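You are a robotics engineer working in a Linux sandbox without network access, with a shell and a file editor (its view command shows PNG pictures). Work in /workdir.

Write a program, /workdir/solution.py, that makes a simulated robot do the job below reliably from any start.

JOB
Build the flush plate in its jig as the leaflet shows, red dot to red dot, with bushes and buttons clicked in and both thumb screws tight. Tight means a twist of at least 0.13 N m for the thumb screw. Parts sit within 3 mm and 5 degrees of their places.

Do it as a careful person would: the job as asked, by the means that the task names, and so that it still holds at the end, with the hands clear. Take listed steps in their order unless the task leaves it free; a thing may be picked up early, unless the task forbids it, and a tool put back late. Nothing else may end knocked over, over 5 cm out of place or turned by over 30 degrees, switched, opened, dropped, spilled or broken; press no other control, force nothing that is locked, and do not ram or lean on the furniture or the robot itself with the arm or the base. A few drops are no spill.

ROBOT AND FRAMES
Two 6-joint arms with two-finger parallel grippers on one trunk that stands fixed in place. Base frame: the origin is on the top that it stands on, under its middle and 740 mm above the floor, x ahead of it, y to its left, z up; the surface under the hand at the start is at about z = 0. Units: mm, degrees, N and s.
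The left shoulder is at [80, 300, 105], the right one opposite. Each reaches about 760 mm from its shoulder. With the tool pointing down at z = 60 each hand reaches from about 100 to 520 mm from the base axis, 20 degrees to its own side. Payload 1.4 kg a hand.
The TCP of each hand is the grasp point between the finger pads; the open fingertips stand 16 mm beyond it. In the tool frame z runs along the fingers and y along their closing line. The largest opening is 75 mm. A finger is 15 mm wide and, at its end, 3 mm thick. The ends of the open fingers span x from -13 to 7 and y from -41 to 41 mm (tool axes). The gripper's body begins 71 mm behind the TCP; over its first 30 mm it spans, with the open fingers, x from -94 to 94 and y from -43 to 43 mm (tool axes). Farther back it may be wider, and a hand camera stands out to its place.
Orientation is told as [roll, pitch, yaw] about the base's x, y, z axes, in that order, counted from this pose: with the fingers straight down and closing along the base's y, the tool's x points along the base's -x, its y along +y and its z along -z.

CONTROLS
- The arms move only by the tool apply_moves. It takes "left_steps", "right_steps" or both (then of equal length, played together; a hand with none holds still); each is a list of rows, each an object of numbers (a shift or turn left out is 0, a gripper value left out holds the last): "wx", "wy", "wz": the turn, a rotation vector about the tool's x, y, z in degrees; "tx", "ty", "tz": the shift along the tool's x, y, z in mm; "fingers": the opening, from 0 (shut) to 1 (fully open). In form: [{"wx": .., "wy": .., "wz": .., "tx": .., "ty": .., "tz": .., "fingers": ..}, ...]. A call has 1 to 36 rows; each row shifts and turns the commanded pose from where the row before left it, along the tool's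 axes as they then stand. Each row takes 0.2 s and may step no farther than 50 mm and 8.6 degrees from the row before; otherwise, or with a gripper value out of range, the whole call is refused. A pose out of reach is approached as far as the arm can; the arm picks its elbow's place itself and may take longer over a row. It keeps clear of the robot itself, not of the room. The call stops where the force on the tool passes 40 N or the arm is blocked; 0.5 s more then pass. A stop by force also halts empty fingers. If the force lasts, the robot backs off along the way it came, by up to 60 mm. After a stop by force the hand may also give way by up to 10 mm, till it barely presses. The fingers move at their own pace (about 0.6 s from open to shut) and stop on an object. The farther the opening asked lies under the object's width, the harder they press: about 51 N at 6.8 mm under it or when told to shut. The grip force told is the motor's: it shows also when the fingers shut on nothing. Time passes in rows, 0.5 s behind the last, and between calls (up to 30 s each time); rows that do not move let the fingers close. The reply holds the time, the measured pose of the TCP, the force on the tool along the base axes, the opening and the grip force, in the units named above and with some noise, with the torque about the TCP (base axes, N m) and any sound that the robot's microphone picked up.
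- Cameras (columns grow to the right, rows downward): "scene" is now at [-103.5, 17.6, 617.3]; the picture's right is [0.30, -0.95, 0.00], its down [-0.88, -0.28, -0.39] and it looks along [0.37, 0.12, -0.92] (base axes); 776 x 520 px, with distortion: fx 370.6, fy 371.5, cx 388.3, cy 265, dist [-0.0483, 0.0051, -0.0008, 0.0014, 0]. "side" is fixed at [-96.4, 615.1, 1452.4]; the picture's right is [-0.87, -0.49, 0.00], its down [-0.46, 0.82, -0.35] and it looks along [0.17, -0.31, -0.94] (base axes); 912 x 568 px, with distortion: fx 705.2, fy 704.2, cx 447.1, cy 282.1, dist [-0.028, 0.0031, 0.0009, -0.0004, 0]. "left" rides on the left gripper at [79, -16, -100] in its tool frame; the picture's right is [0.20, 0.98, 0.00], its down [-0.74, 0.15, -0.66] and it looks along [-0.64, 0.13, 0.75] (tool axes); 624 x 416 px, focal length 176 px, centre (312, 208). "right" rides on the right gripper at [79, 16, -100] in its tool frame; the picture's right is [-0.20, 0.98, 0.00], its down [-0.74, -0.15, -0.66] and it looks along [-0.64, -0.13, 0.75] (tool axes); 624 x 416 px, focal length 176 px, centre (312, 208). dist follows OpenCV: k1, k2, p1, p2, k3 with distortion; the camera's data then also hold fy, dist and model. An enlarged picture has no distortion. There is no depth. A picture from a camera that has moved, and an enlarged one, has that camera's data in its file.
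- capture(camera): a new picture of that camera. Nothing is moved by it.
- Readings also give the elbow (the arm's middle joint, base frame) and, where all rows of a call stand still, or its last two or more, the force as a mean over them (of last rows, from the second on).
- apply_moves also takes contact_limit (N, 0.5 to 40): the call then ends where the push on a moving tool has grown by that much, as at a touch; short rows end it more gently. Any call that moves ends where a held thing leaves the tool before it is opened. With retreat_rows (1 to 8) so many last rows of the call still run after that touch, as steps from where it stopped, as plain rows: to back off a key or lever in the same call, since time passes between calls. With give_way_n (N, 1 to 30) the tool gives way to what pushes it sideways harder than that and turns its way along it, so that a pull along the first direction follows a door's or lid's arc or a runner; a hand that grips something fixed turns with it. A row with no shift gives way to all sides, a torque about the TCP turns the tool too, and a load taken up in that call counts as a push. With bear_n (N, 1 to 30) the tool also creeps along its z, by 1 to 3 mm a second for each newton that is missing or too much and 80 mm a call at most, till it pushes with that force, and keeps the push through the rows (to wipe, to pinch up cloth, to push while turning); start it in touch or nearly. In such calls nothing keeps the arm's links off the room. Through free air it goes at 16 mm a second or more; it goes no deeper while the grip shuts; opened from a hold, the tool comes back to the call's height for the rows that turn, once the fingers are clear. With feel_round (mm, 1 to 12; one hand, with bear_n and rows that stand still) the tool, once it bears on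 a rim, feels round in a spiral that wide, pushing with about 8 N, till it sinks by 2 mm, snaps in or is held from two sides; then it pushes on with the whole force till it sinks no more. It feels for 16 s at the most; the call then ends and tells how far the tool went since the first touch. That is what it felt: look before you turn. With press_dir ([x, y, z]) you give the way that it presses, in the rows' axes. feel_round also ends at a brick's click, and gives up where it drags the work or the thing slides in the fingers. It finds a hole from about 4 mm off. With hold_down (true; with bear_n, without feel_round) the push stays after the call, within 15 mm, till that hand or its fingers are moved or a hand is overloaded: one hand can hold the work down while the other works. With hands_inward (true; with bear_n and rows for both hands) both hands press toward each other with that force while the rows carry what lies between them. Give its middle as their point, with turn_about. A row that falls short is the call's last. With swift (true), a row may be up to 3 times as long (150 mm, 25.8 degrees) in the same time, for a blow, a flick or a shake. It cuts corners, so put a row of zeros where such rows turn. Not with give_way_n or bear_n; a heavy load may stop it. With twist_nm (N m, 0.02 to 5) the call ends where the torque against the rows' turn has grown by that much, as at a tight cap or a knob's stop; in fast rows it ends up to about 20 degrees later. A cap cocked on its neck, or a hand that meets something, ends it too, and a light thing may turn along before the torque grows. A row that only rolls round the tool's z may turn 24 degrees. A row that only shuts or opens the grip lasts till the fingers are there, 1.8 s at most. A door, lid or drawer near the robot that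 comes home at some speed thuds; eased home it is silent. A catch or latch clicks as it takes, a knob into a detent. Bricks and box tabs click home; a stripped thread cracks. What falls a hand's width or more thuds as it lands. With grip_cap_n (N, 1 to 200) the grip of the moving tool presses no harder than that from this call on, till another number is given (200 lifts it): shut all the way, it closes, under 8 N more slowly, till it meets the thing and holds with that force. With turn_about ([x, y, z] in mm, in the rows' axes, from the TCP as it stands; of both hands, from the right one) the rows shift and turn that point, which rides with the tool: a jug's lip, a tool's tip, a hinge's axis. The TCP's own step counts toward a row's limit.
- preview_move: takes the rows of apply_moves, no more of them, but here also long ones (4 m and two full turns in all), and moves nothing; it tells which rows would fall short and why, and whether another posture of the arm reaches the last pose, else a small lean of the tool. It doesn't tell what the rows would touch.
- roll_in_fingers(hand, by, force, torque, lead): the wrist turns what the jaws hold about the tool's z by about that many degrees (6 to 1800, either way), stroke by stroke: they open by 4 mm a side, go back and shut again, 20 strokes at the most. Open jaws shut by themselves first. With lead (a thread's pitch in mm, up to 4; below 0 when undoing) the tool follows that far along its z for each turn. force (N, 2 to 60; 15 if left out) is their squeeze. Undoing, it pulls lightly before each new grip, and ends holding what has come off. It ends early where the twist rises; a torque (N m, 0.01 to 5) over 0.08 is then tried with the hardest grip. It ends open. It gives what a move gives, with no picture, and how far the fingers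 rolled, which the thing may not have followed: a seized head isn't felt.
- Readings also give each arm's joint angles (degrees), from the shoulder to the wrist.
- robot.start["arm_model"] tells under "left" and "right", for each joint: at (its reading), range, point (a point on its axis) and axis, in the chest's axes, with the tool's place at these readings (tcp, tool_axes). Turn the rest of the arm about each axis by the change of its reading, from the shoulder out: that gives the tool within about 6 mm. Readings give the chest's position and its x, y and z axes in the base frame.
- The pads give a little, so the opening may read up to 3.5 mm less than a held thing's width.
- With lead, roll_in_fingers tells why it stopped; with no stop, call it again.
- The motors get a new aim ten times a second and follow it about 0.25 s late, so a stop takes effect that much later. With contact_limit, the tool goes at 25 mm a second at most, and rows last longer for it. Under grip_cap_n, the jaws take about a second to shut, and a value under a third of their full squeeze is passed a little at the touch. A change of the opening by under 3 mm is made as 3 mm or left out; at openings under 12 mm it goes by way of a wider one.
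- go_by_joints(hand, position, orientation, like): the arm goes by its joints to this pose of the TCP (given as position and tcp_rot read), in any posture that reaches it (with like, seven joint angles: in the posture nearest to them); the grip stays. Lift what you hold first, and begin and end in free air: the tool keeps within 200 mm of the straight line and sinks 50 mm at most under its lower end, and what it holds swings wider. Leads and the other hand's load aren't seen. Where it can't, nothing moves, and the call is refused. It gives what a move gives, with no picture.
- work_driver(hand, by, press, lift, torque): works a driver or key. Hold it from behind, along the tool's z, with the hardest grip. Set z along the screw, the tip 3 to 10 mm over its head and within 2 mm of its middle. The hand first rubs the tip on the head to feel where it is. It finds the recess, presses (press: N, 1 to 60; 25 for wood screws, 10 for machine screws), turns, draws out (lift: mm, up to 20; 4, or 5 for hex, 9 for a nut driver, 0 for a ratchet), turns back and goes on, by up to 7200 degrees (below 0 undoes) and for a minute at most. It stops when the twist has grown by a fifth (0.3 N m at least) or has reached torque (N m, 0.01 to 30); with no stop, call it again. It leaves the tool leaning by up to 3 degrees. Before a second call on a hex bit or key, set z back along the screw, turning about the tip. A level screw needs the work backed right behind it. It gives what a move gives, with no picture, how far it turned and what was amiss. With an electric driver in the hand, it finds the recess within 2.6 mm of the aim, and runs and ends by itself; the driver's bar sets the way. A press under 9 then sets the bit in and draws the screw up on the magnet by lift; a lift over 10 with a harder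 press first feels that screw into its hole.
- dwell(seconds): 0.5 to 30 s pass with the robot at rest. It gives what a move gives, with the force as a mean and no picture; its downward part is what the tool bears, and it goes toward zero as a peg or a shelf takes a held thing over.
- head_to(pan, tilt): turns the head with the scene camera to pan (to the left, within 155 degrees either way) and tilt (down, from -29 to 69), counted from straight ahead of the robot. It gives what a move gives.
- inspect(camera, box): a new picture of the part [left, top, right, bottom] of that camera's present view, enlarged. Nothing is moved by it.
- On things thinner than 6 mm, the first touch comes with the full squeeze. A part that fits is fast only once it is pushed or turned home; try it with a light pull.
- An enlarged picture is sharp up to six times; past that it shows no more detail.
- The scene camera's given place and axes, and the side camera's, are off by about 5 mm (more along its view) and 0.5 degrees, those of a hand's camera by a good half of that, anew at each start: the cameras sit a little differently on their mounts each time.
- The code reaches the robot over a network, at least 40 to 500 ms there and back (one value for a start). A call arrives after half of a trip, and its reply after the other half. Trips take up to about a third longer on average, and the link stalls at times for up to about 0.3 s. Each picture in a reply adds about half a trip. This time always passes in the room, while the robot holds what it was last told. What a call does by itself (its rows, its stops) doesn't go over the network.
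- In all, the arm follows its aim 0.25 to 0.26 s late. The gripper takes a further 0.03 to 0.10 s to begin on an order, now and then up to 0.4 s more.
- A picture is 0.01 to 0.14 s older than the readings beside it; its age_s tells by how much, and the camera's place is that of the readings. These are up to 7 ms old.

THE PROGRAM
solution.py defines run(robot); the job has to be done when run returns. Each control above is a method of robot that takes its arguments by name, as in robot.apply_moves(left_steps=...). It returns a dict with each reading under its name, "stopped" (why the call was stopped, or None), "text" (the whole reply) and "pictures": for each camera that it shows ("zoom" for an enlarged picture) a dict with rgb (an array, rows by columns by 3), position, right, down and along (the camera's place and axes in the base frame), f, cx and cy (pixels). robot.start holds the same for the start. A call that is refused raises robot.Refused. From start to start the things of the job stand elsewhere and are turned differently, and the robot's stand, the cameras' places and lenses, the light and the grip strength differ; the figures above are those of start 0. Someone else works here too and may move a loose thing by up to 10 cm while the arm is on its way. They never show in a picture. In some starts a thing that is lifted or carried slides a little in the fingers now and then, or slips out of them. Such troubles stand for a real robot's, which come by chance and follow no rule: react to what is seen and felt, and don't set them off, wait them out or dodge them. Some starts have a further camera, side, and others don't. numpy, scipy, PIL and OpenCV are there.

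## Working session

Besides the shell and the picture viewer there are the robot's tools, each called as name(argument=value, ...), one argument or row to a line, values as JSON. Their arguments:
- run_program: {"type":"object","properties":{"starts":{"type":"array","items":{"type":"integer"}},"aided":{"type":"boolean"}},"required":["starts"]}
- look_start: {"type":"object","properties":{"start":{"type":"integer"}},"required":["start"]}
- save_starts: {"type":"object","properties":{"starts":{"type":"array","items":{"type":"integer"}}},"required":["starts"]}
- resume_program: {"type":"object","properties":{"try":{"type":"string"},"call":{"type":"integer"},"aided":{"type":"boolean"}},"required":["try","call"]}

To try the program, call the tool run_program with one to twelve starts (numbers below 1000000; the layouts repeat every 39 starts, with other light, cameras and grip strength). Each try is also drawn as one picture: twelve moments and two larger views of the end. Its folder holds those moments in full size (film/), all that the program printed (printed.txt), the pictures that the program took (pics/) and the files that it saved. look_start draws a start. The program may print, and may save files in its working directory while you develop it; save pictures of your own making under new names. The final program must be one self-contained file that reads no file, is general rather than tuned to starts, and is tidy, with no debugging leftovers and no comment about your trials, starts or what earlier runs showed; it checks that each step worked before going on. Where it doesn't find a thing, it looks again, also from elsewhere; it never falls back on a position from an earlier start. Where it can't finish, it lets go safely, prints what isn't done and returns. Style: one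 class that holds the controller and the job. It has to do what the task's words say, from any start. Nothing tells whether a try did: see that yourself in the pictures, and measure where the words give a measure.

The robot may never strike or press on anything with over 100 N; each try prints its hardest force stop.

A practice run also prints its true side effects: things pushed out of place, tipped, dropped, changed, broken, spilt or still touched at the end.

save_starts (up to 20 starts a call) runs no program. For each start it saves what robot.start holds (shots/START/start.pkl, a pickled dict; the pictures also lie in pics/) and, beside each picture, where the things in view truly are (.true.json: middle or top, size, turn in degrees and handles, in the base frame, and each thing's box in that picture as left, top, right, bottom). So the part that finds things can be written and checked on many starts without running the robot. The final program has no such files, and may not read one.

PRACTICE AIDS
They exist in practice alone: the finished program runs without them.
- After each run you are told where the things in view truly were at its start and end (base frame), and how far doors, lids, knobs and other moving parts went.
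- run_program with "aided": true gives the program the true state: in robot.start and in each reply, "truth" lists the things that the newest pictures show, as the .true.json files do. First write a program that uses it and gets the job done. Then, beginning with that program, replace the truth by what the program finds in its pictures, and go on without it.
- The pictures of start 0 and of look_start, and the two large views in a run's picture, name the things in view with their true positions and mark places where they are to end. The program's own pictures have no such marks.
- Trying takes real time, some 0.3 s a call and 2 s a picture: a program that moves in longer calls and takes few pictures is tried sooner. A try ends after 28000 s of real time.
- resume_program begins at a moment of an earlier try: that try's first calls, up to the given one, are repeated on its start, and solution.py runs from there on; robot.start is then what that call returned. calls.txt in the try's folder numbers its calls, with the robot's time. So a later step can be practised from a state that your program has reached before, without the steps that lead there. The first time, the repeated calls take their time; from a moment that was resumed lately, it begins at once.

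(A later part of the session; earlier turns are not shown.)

```bash
cd /workdir && cat src/g_job.py
```

```text
    # Handling

    def make_ready(self, hand):
        self.park(OTHER[hand])
        if hand not in self.calibrated:
            self.calibrate(hand)

    def hover(self, hand, T, least, opening=None):
        """Travels to a posture high enough over a tool pose; returns how high that is."""
        self.travel(hand, self.stair(hand, T, 0, self.safe_height(hand, T, least))[-1], opening)
        return self.height_over(hand, T)

    def lower(self, hand, T, high, low, opening=None, limit=12):
        """Goes straight down over a tool pose; returns whether something stopped it."""
        return self.follow(hand, self.stair(hand, T, high, low), opening, 0.3, contact_limit=limit)

    def sight(self, hand, thing, reach=4.0):
        """Looks closely at a thing; returns whether it is about where it was thought to be."""
        radius = thing.kind.model.radius
        return self.observe(self.look(hand, self.middle(thing), 1.2 * radius + 12), thing, reach)

    def confirm(self, hand, thing):
        """Makes sure of the poses of a thing and its neighbours; what has been moved is looked for around the hand."""
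        view, middle = self.take_bearings(hand), self.middle(thing)
        near = [other for other in self.known() if other is not thing and other is not self.jig
                and not (other.built or other.base)
                and norm(carry(other.T, other.kind.model.edges[:, :3]) - middle, axis=1).min() < 45]
        gone = [other for other in near + [thing]
                if (other is thing or self.match(view, other).seen > 0.6) and not self.sight(hand, other, 8)]
        for other in self.known():
            if any(one is other or one is other.base for one in gone):
                other.T = other.base = None
        if gone:
            self.search(view)
        return not any(other is thing for other in gone) and thing.T is not None

    def take(self, plan):
        """Picks a thing up; returns False if it turns out to lie otherwise than planned."""
        thing, hand, planned = plan.thing, plan.hand, plan.thing.T @ plan.grasp
        thing.tried[hand].append(planned)
        self.make_ready(hand)
        high = self.hover(hand, planned, HOVER, FULL_OPENING)
        if not self.confirm(hand, thing) or np.abs(to_twist(inv(planned) @ thing.T @ plan.grasp)).max() > 15:
            thing.tried[hand].pop()
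            return False
        T, openings = thing.T @ plan.grasp, np.minimum(plan.width + np.array([24, 18, 14, 11, 9, 7, 5]), FULL_OPENING)
        self.map_heights(thing)
        if self.rate(hand, T[None], openings[-1], plan.rise, 1.5) == np.inf:
            return False
        self.map_heights()
        opening = next((opening for opening in openings if self.headroom(carry(T, finger_points(opening)), 3) > 0
                        and self.clearance(hand, self.posture(hand, T), self.joints(OTHER[hand]), opening) > 5),
                       openings[-1])
        low = min(high, 5 - self.headroom(carry(T, finger_points(0)), 3))
        self.grip(hand, opening)
        if not self.reaches(hand, self.stair(hand, T, high, 0)):
            return False
        self.move(hand, self.stair(hand, T, high, low), pace=0.6)
        if not self.sight(hand, thing):
            thing.T = None
            self.withdraw(hand)
            return False
        T = thing.T @ plan.grasp
        self.settle(hand, shift(z=low) @ T, 2.5)
        self.lower(hand, T, low, 0)
        self.settle(hand, T, 2.2)
        self.grip(hand, 0, grip_cap_n=thing.kind.squeeze)
        if not -4.5 < self.opening(hand) - plan.width < 2:
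            thing.T = None
            raise RuntimeError(f"the fingers have not got hold of the {thing.name}")
        thing.width, askew = self.opening(hand), to_twist(inv(self.tool(hand)) @ T) * (1, 0, 1, 0, 1, 0)
        self.assume(thing, from_twist(askew) @ inv(plan.grasp), IN_HAND, hand)
        T = self.tool(hand)
        self.move(hand, self.stair(hand, T, 0, self.safe_height(hand, T, plan.rise + 10)), pace=0.4)
        self.loosen(thing, SLIDE)
        self.loosen(self.rack, NUDGE)
        if not self.sight(hand, thing):
            raise RuntimeError(f"the {thing.name} does not sit in the fingers as it should")
        thing.tried, thing.peg = {hand: [] for hand in HANDS}, None
        return True

    def shove(self, plan):
        """Pushes a thing along the table with the finger tips, and looks where it has got to."""
        thing, hand, before = plan.thing, plan.hand, self.middle(plan.thing)
        thing.tried[hand].append(plan.start)
        self.make_ready(hand)
        high = self.hover(hand, plan.start, HOVER, FULL_OPENING)
        if not self.confirm(hand, thing) or norm(self.middle(thing) - before) > 6:
            thing.tried[hand].pop()
            return
        start, push = shift(*(self.middle(thing) - before) * (1, 1, 0)) @ plan.start, (plan.end - plan.start)[:3, 3]
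        self.grip(hand, plan.opening, grip_cap_n=15)
        if not self.reaches(hand, self.stair(hand, start, high, 0)):
            return
        self.approach(hand, start, min(high, 30), 3)
        self.lower(hand, start, min(high, 30), 0)
        self.settle(hand, start, 3)
        path = [self.stair(hand, shift(*share * push) @ start, 0, 0)[0] for share in np.linspace(0, 1, 12)[1:]]
        self.follow(hand, path, pace=0.2, contact_limit=30)
        self.move(hand, self.stair(hand, shift(*-5 * push / norm(push)) @ self.tool(hand), 1, 1)[:1], pace=0.2)
        self.withdraw(hand, 70)
        self.grip(hand, FULL_OPENING)
        self.loosen(self.rack, 2 * np.array(NUDGE))
        thing.T = None
        self.search(self.take_bearings(hand))
        if thing.T is None or norm(self.middle(thing) - before) > 8:
            thing.tried = {hand: [] for hand in HANDS}

    def choose_pose(self, hand, goal, entry, early):
        """The spin of the held thing that suits the goal best, how far above it to let go, and the cost."""
        thing = self.held(hand)
        earlies = np.repeat([0, early / 2, early, early + 2.5], len(thing.kind.spins))
        spins = np.tile(thing.kind.spins, (4, 1, 1))
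        poses = shift(z=earlies) @ goal @ spins @ inv(thing.T)
        cost = self.rate(hand, poses, self.opening(hand) + 6, entry + 4 - early, 1) + earlies / (early + 1)
        cost += self.effort(hand, poses)
        return spins[cost.argmin()], earlies[cost.argmin()], cost.min()

    def put_down(self, hand, wished=None):
        """Lays the held thing on the table: at the wished place if that can be done, at worst as it is held."""
        thing, places = self.held(hand), [wished] * (wished is not None)
        self.map_heights()
        as_held = about(Z, np.arange(0, 360, 30)) @ set_down(thing.kind.model, self.where(thing))
        for rests in (rests_of(thing.kind.rests, thing.kind, 30), as_held):
            places += self.resting_places(thing, {hand}, rests)
        for drop, place in places:
            spin, early, cost = self.choose_pose(hand, drop, 4, 3)
            if cost < np.inf:
                break
        else:
            raise RuntimeError(f"there is no place to lay the {thing.name} down")
        T = drop @ spin @ inv(thing.T)
        high = self.hover(hand, T, 25)
        self.take_bearings(hand)
        self.move(hand, self.stair(hand, T, high, 10), pace=0.5)
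        self.follow(hand, self.stair(hand, T, 10, early - 0.5), pace=0.2)
        self.release(hand)
        self.assume(thing, place @ spin, resting(thing.kind, 6, 12))
        self.withdraw(hand)

    def aim(self, hand, base, place):
        """Looks at the held thing and its place together; returns the tool's pose that puts it there."""
        thing = self.held(hand)
        here, there = self.middle(thing), (base.T @ place)[:3, 3]
        view = self.look(hand, (here + there) / 2, 1.2 * thing.kind.model.radius + max(30, norm(here - there) / 2 + 8))
        if not (self.observe(view, base, 3) and self.observe(view, thing, 3)):
            raise RuntimeError(f"the {thing.name} or its place is not seen")
        return base.T @ place @ inv(thing.T)

    def insert(self, hand, base, place):
        """Puts the held thing into its place on the base, trying round about it if it catches."""
        thing = self.held(hand)
        entry = thing.kind.entry
        self.map_heights()
        spin, early, cost = self.choose_pose(hand, base.T @ place, entry, thing.kind.early)
        if cost == np.inf:
            raise RuntimeError(f"the {thing.name} cannot be put in as it is held")
        place = place @ spin
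        high = self.hover(hand, base.T @ place @ inv(thing.T), entry + 22)
        self.loosen(thing, SLIDE)
        self.take_bearings(hand)
        T = self.aim(hand, base, place)
        clear = 3 - self.headroom(carry(T, self.hand_points(hand, self.opening(hand))), 3)
        self.approach(hand, T, np.clip(clear, entry + 6, high), 2.5)
        for offset in PECKS:
            T = self.aim(hand, base, place)
            sight = (T @ self.brackets[hand])[:2, Z]
            T = shift(*np.array([sight, sight[::-1] * (-1, 1)]).T @ offset / norm(sight)) @ T
            self.approach(hand, T, entry + 2, 1.5)
            if self.sink(hand, T, early):
                return
            self.approach(hand, T, entry + 5, 4)
            self.loosen(thing, SLIDE)
        raise RuntimeError(f"the {thing.name} does not go into its place")

    def height_over(self, hand, T):
        return self.tool(hand)[Z, 3] - T[Z, 3]

    def approach(self, hand, T, height, within, opening=None):
        """Goes straight up or down to a height over a tool pose."""
        self.move(hand, self.stair(hand, T, self.height_over(hand, T), height), opening, 0.5)
        self.settle(hand, shift(z=height) @ T, within)

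    def sink(self, hand, T, early):
        """Lowers the held thing, circling lightly where it catches; returns whether it got down."""
        caught, enough = 0, max(early + 2, 3.6)
        while (high := self.height_over(hand, T)) > (enough if caught else early + 1.2) and caught < 2:
            low = max(high - 7, early - 2)
            if caught:
                circle = about(Z, np.arange(0, 720, 45))[:, :2, 0] * np.r_[2, 4:7:12j, 4, 2, 0][:, None]
                self.follow(hand, [self.stair(hand, shift(*xy) @ T, low, low)[0] for xy in circle], pace=0.12)
            else:
                self.follow(hand, self.stair(hand, T, high, low), pace=0.2)
            caught = caught + 1 if self.height_over(hand, T) > (high + low) / 2 else 0
        return self.height_over(hand, T) < enough

    def bear(self, hand, force):
        """Pushes straight down on what the tool touches; returns why it cannot, if so."""
        aim = [pressing(hand, self.joints(hand), force)]
        return self.follow(hand, aim, pace=20) if force == 0 or self.reaches(hand, aim) else "out of reach"

    def press(self, hand, most):
        """Pushes down ever harder until something clicks, and eases off."""
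        for force in range(8, most + 1, 6):
            if self.clicked or self.bear(hand, force):
                break
        self.bear(hand, force / 3)
        self.bear(hand, 0)

    def click(self, step):
        """Presses a part home with the finger tips of the handier arm."""
        thing, (top, opening) = step.thing, CLICKS[step.name]
        tips = np.array([step.place @ shift(z=top) @ about(Z, heading) @ DOWN @ about(Y, tilt)
                         @ shift(np.interp(tilt, (-5, 5), (-6.3, 5.1)), 0, -FINGER_TIP)
                         for heading, tilt in product(range(0, 360, 15), range(-40, 41, 5))])
        self.map_heights(thing)
        poses = step.base.T @ tips
        costs = np.array([self.rate(hand, shift(z=2) @ poses, opening, 10, 1)
                          + self.effort(hand, poses) + self.strain(hand, poses) for hand in HANDS])
        if costs.min() == np.inf:
            raise RuntimeError(f"no finger reaches the {thing.name}")
        hand, tip = HANDS[costs.min(1).argmin()], tips[costs.min(0).argmin()]
        self.make_ready(hand)
        self.hover(hand, step.base.T @ tip, 40, FULL_OPENING)
        self.check(hand, step)
        self.clicked = False
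        for most in (26, 32):
            if not self.clicked:
                self.approach(hand, step.base.T @ tip, 6, 1.5, opening)
                self.follow(hand, self.stair(hand, step.base.T @ tip, 6, -2), pace=0.2)
                self.press(hand, most)
        self.withdraw(hand)
        self.grip(hand, FULL_OPENING)
        self.check(hand, step)
        if not self.clicked:
            print(f"The {thing.name} sits in its place and has been pressed hard, but no click was heard.")
        step.fast = True

    def stroke_for(self, hand, tips):
        """The longest clockwise sweep of postures about a vertical axis, with the finger tips at its origin."""
        poses = tips @ about(Z, np.arange(360, 0, -5)) @ DOWN @ shift(z=-FINGER_TIP)
        joints = self.posture(hand, poses)
        order = np.argsort(-np.nan_to_num(joints[:, 5]))
        free = (self.spare(hand, joints) > 3) & (self.clearance(hand, joints, self.rest[OTHER[hand]]) > 8)
        runs = np.split(order, np.flatnonzero(~free[order]))
        return max((joints[run[free[run]]] for run in runs), key=len)

    def tighten(self, step):
        """Runs a screw down stroke by stroke, the last ones with the hardest grip, until the twist stops the hand."""
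        screw, tips = step.thing, shift(*step.place[:2, 3], PLATE_TOP + 4)
        hand = max(HANDS, key=lambda hand: len(self.stroke_for(hand, self.plate.T @ tips))
                   - norm(self.middle(screw) - BASE[hand]) / 50)
        self.make_ready(hand)
        tight = stopped = False
        for count in range(60):
            stroke = self.stroke_for(hand, self.plate.T @ tips)
            if len(stroke) < 6:
                raise RuntimeError("no hand can turn the screw")
            T = self.frames(hand, stroke[0])[6]
            if count == 0:
                self.hover(hand, T, 45, FULL_OPENING)
                self.take_bearings(hand)
                self.approach(hand, T, 18, 2, 32)
            else:
                self.move(hand, stroke[np.abs(stroke[:, 5] - self.joints(hand)[5]).argmin()::-1])
            self.observe(self.look(hand, self.middle(screw), 60), self.plate)
            self.loosen(screw, (0, 0, 1, 0, 0, 0))
            if not self.sight(hand, screw):
                self.withdraw(hand)
                self.check(hand, step)
            left = (inv(self.plate.T) @ screw.T)[Z, 3] - PLATE_TOP
            if tight and left < 2:
                step.fast = True
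                return self.withdraw(hand)
            self.approach(hand, T, 0, 1.2)
            self.grip(hand, 0, grip_cap_n=15 if left > 3 and count < 8 else 200)
            if abs(self.opening(hand) - 21) > 2:
                raise RuntimeError("the fingers have not got hold of the screw")
            roll, stopped_before = self.joints(hand)[5], stopped
            stopped = self.follow(hand, stroke, twist_nm=TWIST)
            tight = stopped_before and stopped and roll - self.joints(hand)[5] < 12
            self.grip(hand, 32)
        raise RuntimeError("the screw does not get tight")

    def release(self, hand, gap=4):
        thing = self.held(hand)
        T = self.where(thing)
        self.bear(hand, 0)
        self.grip(hand, self.opening(hand) + 2 + 2 * gap)
        self.assume(thing, T, (1, 1, 1, 2, 2, 2))

    # The job

    def lost(self):
        return [thing for thing in self.things if thing.T is None]

    def survey(self):
        """Finds the table and the things on it, with the arms first as they stand and then out of the way."""
        self.scan(BIG)
        self.rest = {hand: self.folded(hand, PARKING[0]) for hand in HANDS}
        for turn in range(9):
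            if self.lost() or turn == 0:
                self.look_further(turn)
        self.find("jig")
        self.surveyed = True

    def look_further(self, turn):
        """Searches with the head while the arms point one way or another, and with the hands' cameras."""
        self.leniency = 0.06 * (turn > 4)
        if turn % 9 < len(PARKING):
            for hand in HANDS:
                self.travel(hand, self.folded(hand, PARKING[turn % 9]))
            for groups in (BIG, SMALL):
                if any(map(self.missing, sum(groups, ()))):
                    self.scan(groups)
        else:
            self.explore(turn % 2)
        self.leniency = 0.0

    def fetch(self, name, goal):
        """Gets a thing of that name into a hand with a grasp that suits the goal, by way of the table if need be."""
        for _ in range(12):
            plans = []
            for leeway in (0, 1):
                plans += [self.plan(thing, goal, leeway) for thing in self.find(name)]
                plan = min(plans, key=lambda plan: plan.cost)
                if plan.cost < DEAD_END + DETOUR:
                    break
            stuck = plan.cost == np.inf or sum(map(len, plan.thing.tried.values())) % 3 == 2
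            if stuck and (push := self.plan_shove(plan.thing)).cost < np.inf:
                self.shove(push)
            elif plan.cost == np.inf:
                plan.thing.T = None
                raise RuntimeError(f"no grasp takes the {name} to its place")
            elif self.take(plan):
                if plan.stop is None:
                    return plan.hand
                self.put_down(plan.hand, plan.stop)
        raise RuntimeError(f"the {name} cannot be got hold of")

    def find(self, name):
        """The loose things of that name; they are searched for if none is known."""
        for turn in range(20):
            found = [thing for thing in self.known() if thing.name == name and not thing.built]
            if found:
                return found
            self.look_further(turn)
        raise RuntimeError(f"no {name} is found")

    def sits(self, hand, step):
        """Whether a close look shows a step's part in its place; None if it does not show the part at all."""
        thing, thread = step.thing, 7 * (step.name == "screw")

        def suppose(above):
            doubt = max(above, 1.5)
            doubts = (doubt, doubt, doubt + thread / 2, *[2 * doubt] * 3)
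            self.assume(thing, shift(z=above) @ step.place, doubts, base=step.base)
            return doubt + 2.5 + thread / 2

        suppose(0)
        view = self.look(hand, self.middle(thing), 1.2 * thing.kind.model.radius + 12)
        above = max((0, 5), key=lambda above: self.match(view, thing, suppose(above)).support - 0.02 * above)
        if not self.observe(view, thing, suppose(above)):
            return None
        off = inv(step.base.T @ step.place) @ thing.T
        beside = off[:3, 3] - (0, 0, np.clip(off[Z, 3], -thread, 0))
        ray = (inv(thing.T) @ view.eye)[:3, 3]
        unseen = ray * np.clip(beside @ ray / (ray @ ray), -DEPTH_DOUBT, DEPTH_DOUBT)
        return norm(beside - unseen) < 2.7 and off[Z, Z] > np.cos(np.radians(7))

    def check(self, hand, step):
        """Takes a part as built if it sits in its place, as seen from where the hand is or from elsewhere."""
        thing, seen = step.thing, None
        for roll in (None, 60, -60):
            if roll is not None:
                self.travel(hand, self.viewpoint(hand, (step.base.T @ step.place)[:3, 3], roll), FULL_OPENING)
            self.take_bearings(hand)
            thing.built = True
            sits = self.sits(hand, step)
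            if sits:
                return
            seen = seen if sits is None else thing.T
        step.thing, step.fast, thing.built, thing.T = None, False, False, None
        if seen is not None:
            self.assume(thing, seen, (2, 2, 2, 4, 4, 4))
        raise RuntimeError(f"the {thing.name} does not sit in its place")

    def fit(self, step):
        """Fetches a part and puts it in its place."""
        hand = self.fetch(step.name, step.base.T @ step.place)
        thing, self.clicked = self.held(hand), False
        self.insert(hand, step.base, step.place)
        if step.name == "bush":
            self.press(hand, 26)
        self.release(hand)
        step.thing, step.fast, self.reviewed = thing, step.name not in (*CLICKS, "screw"), False
        if step.base is not self.jig:
            self.loosen(step.base, PLAY)
        self.withdraw(hand)
        self.check(hand, step)
        step.fast |= step.name in CLICKS and self.clicked

    def review(self):
        """Looks again at the loose inner parts before they are covered."""
        hand = nearer_hand(self.middle(self.frame))
        self.make_ready(hand)
        self.travel(hand, self.viewpoint(hand, self.middle(self.frame), 0), FULL_OPENING)
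        for step in self.stages[3] + self.stages[4]:
            self.check(hand, step)
        self.reviewed = True

    def recover(self):
        """Frees the hands after a setback, and looks round them for what has been lost."""
        for hand in HANDS:
            thing = self.held(hand)
            if thing:
                self.grip(hand, 0)
                if self.opening(hand) < max(thing.width - 5, 1.5):
                    thing.T = thing.hand = thing = None
            if not thing and self.reply[hand + "_grip_force"] > 3:
                self.grip(hand, self.opening(hand) + 12)
            if thing or np.abs(self.joints(hand) - self.rest[hand]).max() > 8:
                self.bear(hand, 0)
                self.withdraw(hand, 20)
                if thing:
                    self.sight(hand, thing)
                    self.put_down(hand)
                self.grip(hand, FULL_OPENING)
                self.search(self.take_bearings(hand))

    def undone(self):
        """What is still to be done, in the leaflet's order: a description, a method and its arguments."""
        jobs = [] if self.surveyed else [("find the things", self.survey)]
        for stage in self.stages:
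            empty = [step for step in stage if step.thing is None]
            if stage[0].name in ("plate", "large button") and len(empty) == len(stage) and not self.reviewed:
                jobs.append(("look over the inner parts", self.review))
            jobs += [(f"put in a {step.name}", self.fit, step) for step in empty]
            jobs += [(f"click in a {step.name}", self.click, step) for step in stage
                     if step.name in CLICKS and not step.fast]
            jobs += [("tighten a screw", self.tighten, step) for step in stage
                     if step.name == "screw" and not step.fast]
        return jobs

    def work(self):
        """Works through the leaflet, and gives up where the same job keeps failing."""
        setbacks, shaken = [], False
        while (jobs := self.undone()) and setbacks.count(jobs[0][0]) < 10:
            task, method, *arguments = jobs[0]
            try:
                if shaken:
                    self.recover()
                shaken = False
                method(*arguments)
            except (RuntimeError, self.robot.Refused) as trouble:
                self.note(task, trouble)
                setbacks.append(task)
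                shaken = True
        self.finish()

    @staticmethod
    def note(task, trouble):
        print(f"Setback while trying to {task}: {trouble}")

    def finish(self):
        """Lets go, brings the hands clear and tells how far the job has got."""
        for action, *arguments in [(self.recover,)] * any(map(self.held, HANDS)) + [(self.park, h) for h in HANDS]:
            try:
                action(*arguments)
            except (RuntimeError, self.robot.Refused) as trouble:
                self.note("clear the hands", trouble)
        jobs = [job[0] for job in self.undone()]
        print("Not done: " + ", ".join(jobs) if jobs else "The flush plate is built.")


def run(robot):
    Builder(robot).work()
```

```bash
cd /workdir && cat src/f_move.py
```

```text
    # Planning

    def map_heights(self, *skipped):
        """Height maps of the robot's feet and the things at rest, widened by several margins."""
        solids = [lathe([(50, 0), (50, 30)], sides=12)]
        solids += [solid for hand in HANDS for solid in arm_solids(hand, FOLDED)[:2]]
        solids += [carry(thing.T, solid) for thing in self.known() for solid in thing.kind.model.solids
                   if not thing.hand and all(thing is not other for other in skipped)]
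        self.heights = {margin: np.zeros(np.multiply(self.green.shape, CELL), np.uint8) for margin in (1, 3, 10, 20)}
        for solid in sorted(solids, key=lambda solid: solid[:, Z].max()):
            for margin, grid in self.heights.items():
                fill(grid, solid[:, :2] - CORNER, max(0, round(solid[:, Z].max())), margin)

    def headroom(self, points, margin):
        return (points[..., Z] - read_map(self.heights[margin], points)).min(-1)

    def hand_points(self, hand, opening):
        """Points that cover the hand and what it holds, in the tool's frame."""
        thing = self.held(hand)
        load = [carry(thing.T, thing.kind.model.edges[::7, :3])] if thing else []
        return np.vstack([finger_points(opening)[::2], self.bodies[hand], *load])

    def clearance(self, hand, joints, other_joints, opening=FULL_OPENING):
        """How far an arm and its load keep from the robot itself, from the other arm and from tall things."""
        frames, other, thing = frames_of(ROOT[hand], joints - self.offset[hand]), OTHER[hand], self.held(hand)
        load = carry(thing.T, thing.kind.model.girth) if thing else ()
        centres, radii = balls_of(hand, frames, opening, load)
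        others, sizes = balls_of(other, frames_of(ROOT[other], other_joints - self.offset[other]))
        apart = (norm(centres[..., None, :] - others, axis=-1) - sizes).min(-1) - 12
        true = balls_of(hand, self.frames(hand, joints), opening, load)[0]
        room = read_map(self.room, true - LEAFLET_LEAN * true[..., Z:] * self.ahead, CELL)
        beside = np.minimum(apart, np.minimum(room, read_map(self.walls, true, CELL)) - 4) - radii
        return np.minimum(beside.min(-1), own_clearance(frames, centres, radii))

    def spare(self, hand, joints):
        """How many degrees a posture keeps from the joints' ends."""
        read = joints - self.offset[hand]
        return np.nan_to_num(np.minimum(read - LIMITS[:, 0], LIMITS[:, 1] - read).min(-1), nan=-99)

    def rate(self, hand, poses, opening, rise, leeway=0):
        """A cost for each tool pose; infinite where it cannot be reached, or left by rising straight.

        A leeway of up to 1 gives up the margins.
        """
        cost = np.full(len(poses), np.inf)
        joints = self.posture(hand, np.stack([poses, shift(z=rise) @ poses]))
        spare = self.spare(hand, joints).min(0)
        live = np.flatnonzero(spare > 2 - 3 * leeway)
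        if len(live) == 0:
            return cost
        above = self.posture(hand, raised(hand, poses[live], HOVER))
        above, parked = np.where(np.isnan(above), joints[1, live], above), self.rest[OTHER[hand]]
        clear = np.minimum(self.clearance(hand, joints[0, live], parked, opening), self.clearance(hand, above, parked))
        fingers, body = carry(poses[live], finger_points(opening)), carry(poses[live], self.bodies[hand])
        tight, easy, over = self.headroom(fingers, 1), self.headroom(fingers, 3), self.headroom(body, 10)
        roomy = self.headroom(carry(poses[live], finger_points(opening + 6)[::2]), 3)
        tilt, lean = 1 + poses[live, Z, Z], np.abs(poses[live, Z, Y])
        total = (2 * np.exp((2 - spare[live]) / 4) + 3 * np.exp((30 - joints[0, live, 2]) / 15) + 2 * tilt + 8 * lean
                 + 3 * np.exp((5 - np.maximum(clear, -5)) / 8) + np.exp(1 - np.maximum(tight, -1))
                 + 2 * (easy < 0.5) + 1.2 * (roomy < 0.5) + np.exp((5 - np.maximum(over, -5)) / 8))
        free = (clear > 5 - 4 * leeway) & (tight > 0.8 - 1.5 * leeway) & (over > 5 - 8 * leeway)
        cost[live] = np.where(free, total, np.inf)
        return cost

    def rate_grasps(self, hand, kind, T, rise, leeway, wanted=True):
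        """The cost of each of a kind's grasps, by spin, for a part at T."""
        poses = T @ kind.spins[:, None] @ kind.grasps
        cost = np.full(poses.shape[:2], np.inf)
        level = (poses[..., Z, Z] < -0.5) & (np.abs(poses[..., Z, Y]) < 0.3) & wanted
        for width in np.unique(kind.widths):
            some = level & (kind.widths == width)
            cost[some] = self.rate(hand, poses[some], min(width + 7 - 3 * leeway, FULL_OPENING), rise, leeway)
        return cost

    def rise_for(self, thing):
        """How far a thing has to go straight up to be free of its surroundings."""
        points = carry(thing.T, thing.kind.model.corners)
        self.map_heights(thing)
        return max(6.0, 3 - self.headroom(points, 1))

    def resting_places(self, thing, hands, rests):
        """Free places on the table, in these attitudes, that are handy for these arms.

        Each is the pose to let go in and the pose that the thing then takes: a
        round part that is let go leaning on its rim falls on its side.
        """
        spots = level_grid(ROOM_X[::6], ROOM_Y[::6], 0).reshape(-1, 3)
        handy = sum(((norm(spots - BASE[hand] * (1, 1, 0), axis=1) - 300) / 120) ** 2 for hand in hands) / len(hands)
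        handy += norm(spots - self.middle(thing), axis=1) / 800 + 0.2 * self.random.random(len(spots))
        inside = cv2.erode(self.table, disc(50)) & (self.room > 50)
        spots = spots[np.argsort(handy)[:400]]
        places = []
        for rest in rests:
            corners = carry(rest, thing.kind.model.corners)
            points = np.vstack([corners[::3], carry(rest, thing.kind.model.edges[::4, :3])]) + spots[:, None]
            margin = 10 if thing.kind.model.radius > 100 else 20
            free = (read_map(self.heights[margin], points) == 0) & (read_map(inside, points, CELL) > 0)
            chosen = []
            for spot in spots[free.all(1)]:
                if len(chosen) < 3 and all(norm(spot - other) > 90 for other in chosen):
                    chosen.append(spot)
            drops = [rest]
            if abs(rest[Z, Z]) < 0.5 and self.where(thing)[Z, Z] < -0.5:
                drops = [set_down(thing.kind.model, rest @ about(Y, lean)) for lean in (10, 20)]
            places += [(n, shift(*spot) @ drop, shift(*spot) @ rest) for n, spot in enumerate(chosen) for drop in drops]
        return [place[1:] for place in sorted(places, key=lambda entry: entry[0])]

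    def plan(self, thing, goal, leeway):
        """The hand and grasp to take a thing with, and a place to put it on the way if one grasp will not do."""
        kind, rise = thing.kind, self.rise_for(thing)
        puts = {hand: np.min([early / (kind.early + 1) + self.rate_grasps(hand, kind, shift(z=early) @ goal,
                                                                         kind.entry + 4 - early, 0).min(0)
                              for early in {0, kind.early / 2, kind.early}], 0) for hand in HANDS}
        self.map_heights()
        poses, picks = thing.T @ kind.spins[:, None] @ kind.grasps, {}
        for hand in HANDS:
            picks[hand] = (self.rate_grasps(hand, kind, thing.T, rise, leeway) + kind.costs
                           + self.effort(hand, poses) + self.staleness(thing, hand, poses))

        def leg(hand, arrival, stop, rest):
            cost = picks[hand] + arrival
            spin, grasp = np.unravel_index(cost.argmin(), cost.shape)
            return SimpleNamespace(cost=cost.min() + rest + 2 * leeway, thing=thing, hand=hand, rise=rise, stop=stop,
                                   grasp=kind.spins[spin] @ kind.grasps[grasp], width=kind.widths[grasp])

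        best = min((leg(hand, puts[hand], None, 0) for hand in HANDS), key=lambda plan: plan.cost)
        self.map_heights(thing)
        for first, second in product(HANDS, repeat=2):
            least = picks[first].min() + (puts[second] + kind.costs).min() + DETOUR + 1
            places = self.resting_places(thing, {first, second}, rests_of(kind.rests, kind, 30)) if least < best.cost else []
            for drop, place in places:
                if least + 1 > best.cost:
                    break
                arrival = self.rate_grasps(first, kind, shift(z=1.5) @ drop, 6, leeway, np.isfinite(picks[first].min(0)))
                if (picks[first] + arrival.min(0)).min() < np.inf:
                    again = self.rate_grasps(second, kind, place, 6, 0, np.isfinite(puts[second])).min(0)
                    rest = min((again + kind.costs + puts[second]).min(), DEAD_END - 8 * min(place[Z, Z], 0)) + DETOUR
                    best = min(best, leg(first, arrival.min(0), (drop, place), rest), key=lambda plan: plan.cost)
        return best

    def awkwardness(self, points, floor):
        """How badly a thing can be picked up from each of several places, given by points that cover it."""
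        middles = points.mean(-2)
        near = np.minimum(reach_to(middles), norm(middles[..., :2], axis=-1) + 20)
        cost = (np.maximum(reach_to(middles) - 450, 0) / 25 + np.maximum(170 - near, 0) / 15
                + np.maximum(130 - read_map(self.room, middles, CELL), 0) / 20
                + sum(3 * (read_map(self.heights[margin], points) > floor + 2).mean(-1) for margin in (10, 20)))
        return np.where((read_map(cv2.erode(self.table, disc(50)), points, CELL) > 0).all(-1), cost, np.inf)

    def plan_shove(self, thing):
        """A hand, and the poses that it goes between to push a thing to a handier place."""
        points = carry(thing.T, thing.kind.model.edges[::3, :3])
        middle, floor, height = points.mean(0), max(0.0, round(points[:, Z].min() - 1)), np.ptp(points[:, Z])
        turns = about(Z, np.degrees(np.arctan2(self.jig.T[Y, X], self.jig.T[X, X])) + np.arange(0, 360, 5))
        ways, steps = turns[:, :3, X], np.arange(0, 121, 10)
        moves = ways[:, None, None] * steps[:, None, None]
        self.map_heights()
        with_it = self.heights
        self.map_heights(thing)
        without = self.heights
        core = middle + (points - middle) * (1 - 4 / thing.kind.model.radius)
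        hits = (read_map(without[1], core + moves) > floor + 2).mean(-1)
        gains = np.where(np.maximum.accumulate(hits, 1) <= hits[:, :1] + 0.05,
                         self.awkwardness(points + moves, floor) + steps / 100, np.inf)
        gains[(gains > gains[:, :1] + 1) | (steps < 20)] = np.inf
        best = SimpleNamespace(cost=np.inf, thing=thing)
        for n, hand, (opening, rolls, share, extra) in product(np.argsort(gains.min(1)), HANDS, PUSHERS):
            if gains[n].min() + extra + 0.5 > best.cost or norm(middle - BASE[hand]) > 760:
                continue
            way = pose((*middle[:2], floor), turns[n, :3, :3])
            ahead = carry(inv(way), points)
            faces = np.sort(ahead[np.abs(ahead[:, Y]) < 10, X])
            pushers = pushers_for(opening, rolls, max(share * height, 3), height)
            touches = (way @ shift(faces[np.diff(faces, prepend=-np.inf) > 25, None]) @ pushers).reshape(-1, 4, 4)
            self.heights = with_it
            for gap in (4, 10, 20):
                starts = shift(*-gap * ways[n]) @ touches
                cost = self.rate(hand, starts, opening, 6, 0.7) + self.staleness(thing, hand, starts)
                if cost.min() < np.inf:
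                    break
            self.heights, starts, cost = without, starts[cost < np.inf], cost[cost < np.inf]
            for step, gain in zip(steps, gains[n] + extra):
                ends = shift(*(gap + step) * ways[n]) @ starts
                cost = np.maximum(cost, self.rate(hand, ends, opening, 6, 0.7))
                if not np.isfinite(cost).any():
                    break
                if gain + 0.3 * cost.min() < best.cost:
                    best = SimpleNamespace(cost=gain + 0.3 * cost.min(), thing=thing, hand=hand, opening=opening,
                                           start=starts[cost.argmin()], end=ends[cost.argmin()])
        return best

    @staticmethod
    def staleness(thing, hand, poses):
        """A cost for how much the poses are like those in which the hand has tried its luck on the thing."""
        return sum(2 * np.exp((poses[..., :3, :3] * tried[:3, :3]).sum((-2, -1)) - 3) for tried in thing.tried[hand])

    def effort(self, hand, poses):
        """A small cost for how far the joints have to go."""
        return np.nan_to_num(np.abs(self.posture(hand, poses) - self.joints(hand)).max(-1)) / 300

    def strain(self, hand, poses):
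        """A cost for how far the joints yield, and whether they can be aimed, when pressing hard in these poses."""
        joints = np.nan_to_num(self.posture(hand, poses))
        aims = pressing(hand, joints, 26)
        frames = frames_of(ROOT[hand], aims - self.offset[hand])
        cramped = (self.spare(hand, aims) < 0) | (own_clearance(frames, *balls_of(hand, frames)) < 5)
        return np.abs(aims - joints).max(-1) / 20 + 5 * cramped

    def stair(self, hand, T, low, high):
        """Postures between two heights over a tool pose, as far as the arm gets; it leans outward if it must."""
        swing = np.degrees(np.arctan2(*(T[:2, 3] - BASE[hand][:2])[::-1]))
        leans = about(Z, swing) @ about(Y, -np.arange(0, 50, 1.0)) @ about(Z, -swing)
        heights = np.linspace(low, high, int(abs(high - low) / 6) + 2)[:, None]
        joints = self.posture(hand, raised(hand, shift(*T[:3, 3]) @ leans @ shift(*-T[:3, 3]) @ T, heights))
        spare = np.minimum(self.spare(hand, joints), 1.5)
        if spare.max() < -6:
            raise RuntimeError("the arm cannot get there")
        return list(joints[np.arange(len(joints)), spare.argmax(1)][spare.max(1) >= -6])

    def safe_height(self, hand, T, least):
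        """How far over a tool pose the hand can travel."""
        self.map_heights()
        opening = self.opening(hand) if self.held(hand) else FULL_OPENING
        return min(max(least, 14 - self.headroom(carry(T, self.hand_points(hand, opening)), 20)), 110)

    def viewpoint(self, hand, point, *rolls):
        """A clear posture, with one of these rolls, from which the hand's camera has a good view of the point."""
        swing = np.degrees(np.arctan2(*(point - BASE[hand])[1::-1]))
        choices = product(range(-60, 61, 15), range(-45, 61, 15), range(40, 151, 10), range(-50, 11, 10), rolls)
        joints = np.array([(swing + aside, lean, bend, pitch + 180 - lean - bend, 0, roll)
                           for aside, lean, bend, pitch, roll in choices])
        joints = joints[self.spare(hand, joints) > 4]
        frames = self.frames(hand, joints)
        eyes = frames[6] @ self.brackets[hand]
        ray = point - eyes[:, :3, 3]
        distance = norm(ray, axis=1)
        ahead = (ray * eyes[:, :3, Z]).sum(1) / distance + 0.4 * (ray * eyes[:, :3, Y]).sum(1) / -distance
        cost = np.abs(distance - 240) / 200 + ray[:, Z] / distance - 2 * ahead + np.abs(joints[:, 5]) / 600
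        cost += from_segment(BASE[hand], eyes[:, :3, 3], point) < 75
        cost[(frames[6][:, Z, 3] < 115) | (self.clearance(hand, joints, self.joints(OTHER[hand])) < 20)] = np.inf
        if cost.min() == np.inf:
            raise RuntimeError(f"the {hand} arm finds no place to look from")
        return joints[cost.argmin()]

    # Moving

    def rows_through(self, hand, waypoints, pace=1.0):
        """The rows that go through the postures, and the joint readings that they end by asking for.

        The command leads each joint by its friction, in the way that it moves.
        """
        corners = np.array([self.joints(hand), *waypoints]) - self.error(hand)
        path = np.vstack([np.linspace(a, b, int(np.abs(b - a).max()) + 2) for a, b in zip(corners, corners[1:])])
        poses = frames_of(ROOT[hand], path)[6]
        steps = inv(poses[:-1]) @ poses[1:]
        turns = np.degrees(Rotation.from_matrix(steps[:, :3, :3]).magnitude())
        shares = norm(steps[:, :3, 3], axis=1) / 42, turns / 7.8, np.abs(np.diff(path, axis=0)).max(1) / 8
        along = np.r_[0, np.cumsum(np.max(shares, 0))] / pace
        count = int(along[-1]) + (3 if along[-1] > 1 else 1)
        speed = np.minimum(np.minimum(np.arange(count), np.arange(count)[::-1]) * 0.34 + 0.33, 1)
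        marks = np.r_[0, np.cumsum(speed)] / speed.sum() * along[-1]
        path = np.stack([np.interp(marks, along, column) for column in path.T], 1)
        leads = [self.lead[hand]]
        for step in np.diff(path, axis=0):
            leads.append(np.clip(leads[-1] + 3 * step, -DRAG, DRAG))
        poses = frames_of(ROOT[hand], path + leads)[6]
        return rows_of([to_twist(step) for step in inv(poses[:-1]) @ poses[1:]]), path[-1] + leads[-1]

    def reaches(self, hand, waypoints):
        """Whether the robot would go all the way through the postures."""
        rows = self.rows_through(hand, waypoints)[0]
        return "fall short" not in self.robot.preview_move(**{hand + "_steps": rows[:36]})["text"]

    def follow(self, hand, waypoints, opening=None, pace=1.0, **options):
        """Moves through the postures; returns why it was stopped, if it was."""
        rows, asked = self.rows_through(hand, waypoints, pace)
        stopped = self.send(hand, rows, opening, **options)
        self.lead[hand] = 0 * DRAG if stopped else asked + self.error(hand) - self.joints(hand)
        return stopped

    def send(self, hand, rows, opening=None, **options):
        if opening is not None:
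            rows[0]["fingers"] = float(min(opening / FULL_OPENING, 1))
        for first in range(0, len(rows), 36):
            self.reply = self.hear(self.robot.apply_moves(**{hand + "_steps": rows[first:first + 36]}, **options))
            if self.reply["stopped"]:
                break
        return self.reply["stopped"]

    def grip(self, hand, opening, **options):
        self.send(hand, rows_of([np.zeros(6)]), opening, **options)

    def move(self, hand, waypoints, opening=None, pace=1.0):
        """Moves through free air, and makes sure that the hand has arrived."""
        for way in (waypoints, waypoints[-1:]):
            if stopped := self.follow(hand, way, opening, pace):
                raise RuntimeError(stopped)
            self.lead[hand] = np.clip(self.lead[hand], -DRAG, DRAG)
            if norm(self.tool(hand)[:3, 3] - self.frames(hand, way[-1])[6][:3, 3]) < 20:
                return
        raise RuntimeError(f"the {hand} arm falls short")

    def settle(self, hand, T, within=1.0):
        """Nudges the tool against the joints' friction until it stands at T, or meets something."""
        for _ in range(4):
            miss = to_twist(inv(self.tool(hand)) @ T)
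            if max(norm(miss[:3]), norm(miss[3:])) < within or self.reply[hand + "_force"][Z] > 12:
                break
            self.move(hand, self.stair(hand, T, 0, 0)[:1])
        if norm(self.tool(hand)[:3, 3] - T[:3, 3]) > within + 3:
            raise RuntimeError(f"something holds the {hand} hand back")

    def shortfall(self, hand, corners, points):
        """By how much a path through these postures comes too near to anything."""
        path = np.vstack([np.linspace(a, b, int(np.abs(b - a).max() / 3) + 2) for a, b in zip(corners, corners[1:])])
        gaps = np.stack([self.clearance(hand, path, self.joints(OTHER[hand])) - 4,
                         self.headroom(carry(self.frames(hand, path)[6], points), 20) - 4])
        gone = np.r_[0, np.cumsum(np.abs(np.diff(path, axis=0)).max(1))]
        wanted = np.minimum(gaps[:, :1] + 0.3 * gone, gaps[:, -1:] + 0.3 * (gone[-1] - gone))
        lack = np.maximum(np.minimum(wanted - 2, 8) - gaps, 0)
        return lack.max() + lack.mean()

    def travel(self, hand, goal, opening=None):
        """Goes from one posture in free air to another, by a detour if need be."""
        self.map_heights()
        start, vias = self.joints(hand), np.zeros((0, 6))
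        points = self.hand_points(hand, opening or self.opening(hand))
        least = self.shortfall(hand, [start, goal], points)
        for n in range(500):
            if least <= 0:
                break
            if n < 80 or len(vias) == 0:
                other = start + np.sort(self.random.random(1 + n % 3))[:, None] * (goal - start)
                raised = self.random.uniform((-50, 60, 50, -20), (20, 135, 80, 20), (len(other), 4))
                other[:, 1:5] += min(1, 0.2 + n / 30) * self.random.random((len(other), 1)) * (raised - other[:, 1:5])
                other[:, [0, 5]] += self.random.normal(size=(len(other), 2)) * (n / 6, n / 2)
            else:
                other = vias + self.random.normal(size=vias.shape) * 12 * (self.random.random(vias.shape) < 0.4)
            other = np.clip(other, LIMITS[:, 0] + 6, LIMITS[:, 1] - 6)
            shortfall = self.shortfall(hand, [start, *other, goal], points)
            if shortfall < least:
                vias, least = other, shortfall
        if least > 8:
            raise RuntimeError(f"the {hand} arm finds no clear path")
        self.move(hand, [*vias, goal], opening)

    def withdraw(self, hand, least=45.0):
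        """Rises to where the hand can travel."""
        T = self.tool(hand)
        self.move(hand, self.stair(hand, T, 0, self.safe_height(hand, T, least)), pace=0.6)

    def folded(self, hand, outward):
        """The clear, high posture that points nearest to so many degrees outward; upright if there is room."""
        joints = np.array([FOLDED + (SIDE[hand] * swing, up, -up, 0, 0, 0)
                           for swing, up in product(range(-70, 101, 5), (35, 24, 12, 0))])
        lack = np.maximum(25 - self.clearance(hand, joints, FOLDED), 0)
        return joints[np.argmin(np.abs(SIDE[hand] * joints[:, 0] - outward) - 0.5 * joints[:, 1] + 5 * lack)]

    def park(self, hand):
        if np.abs(self.joints(hand) - self.rest[hand]).max() > 8:
            self.travel(hand, self.rest[hand])
```

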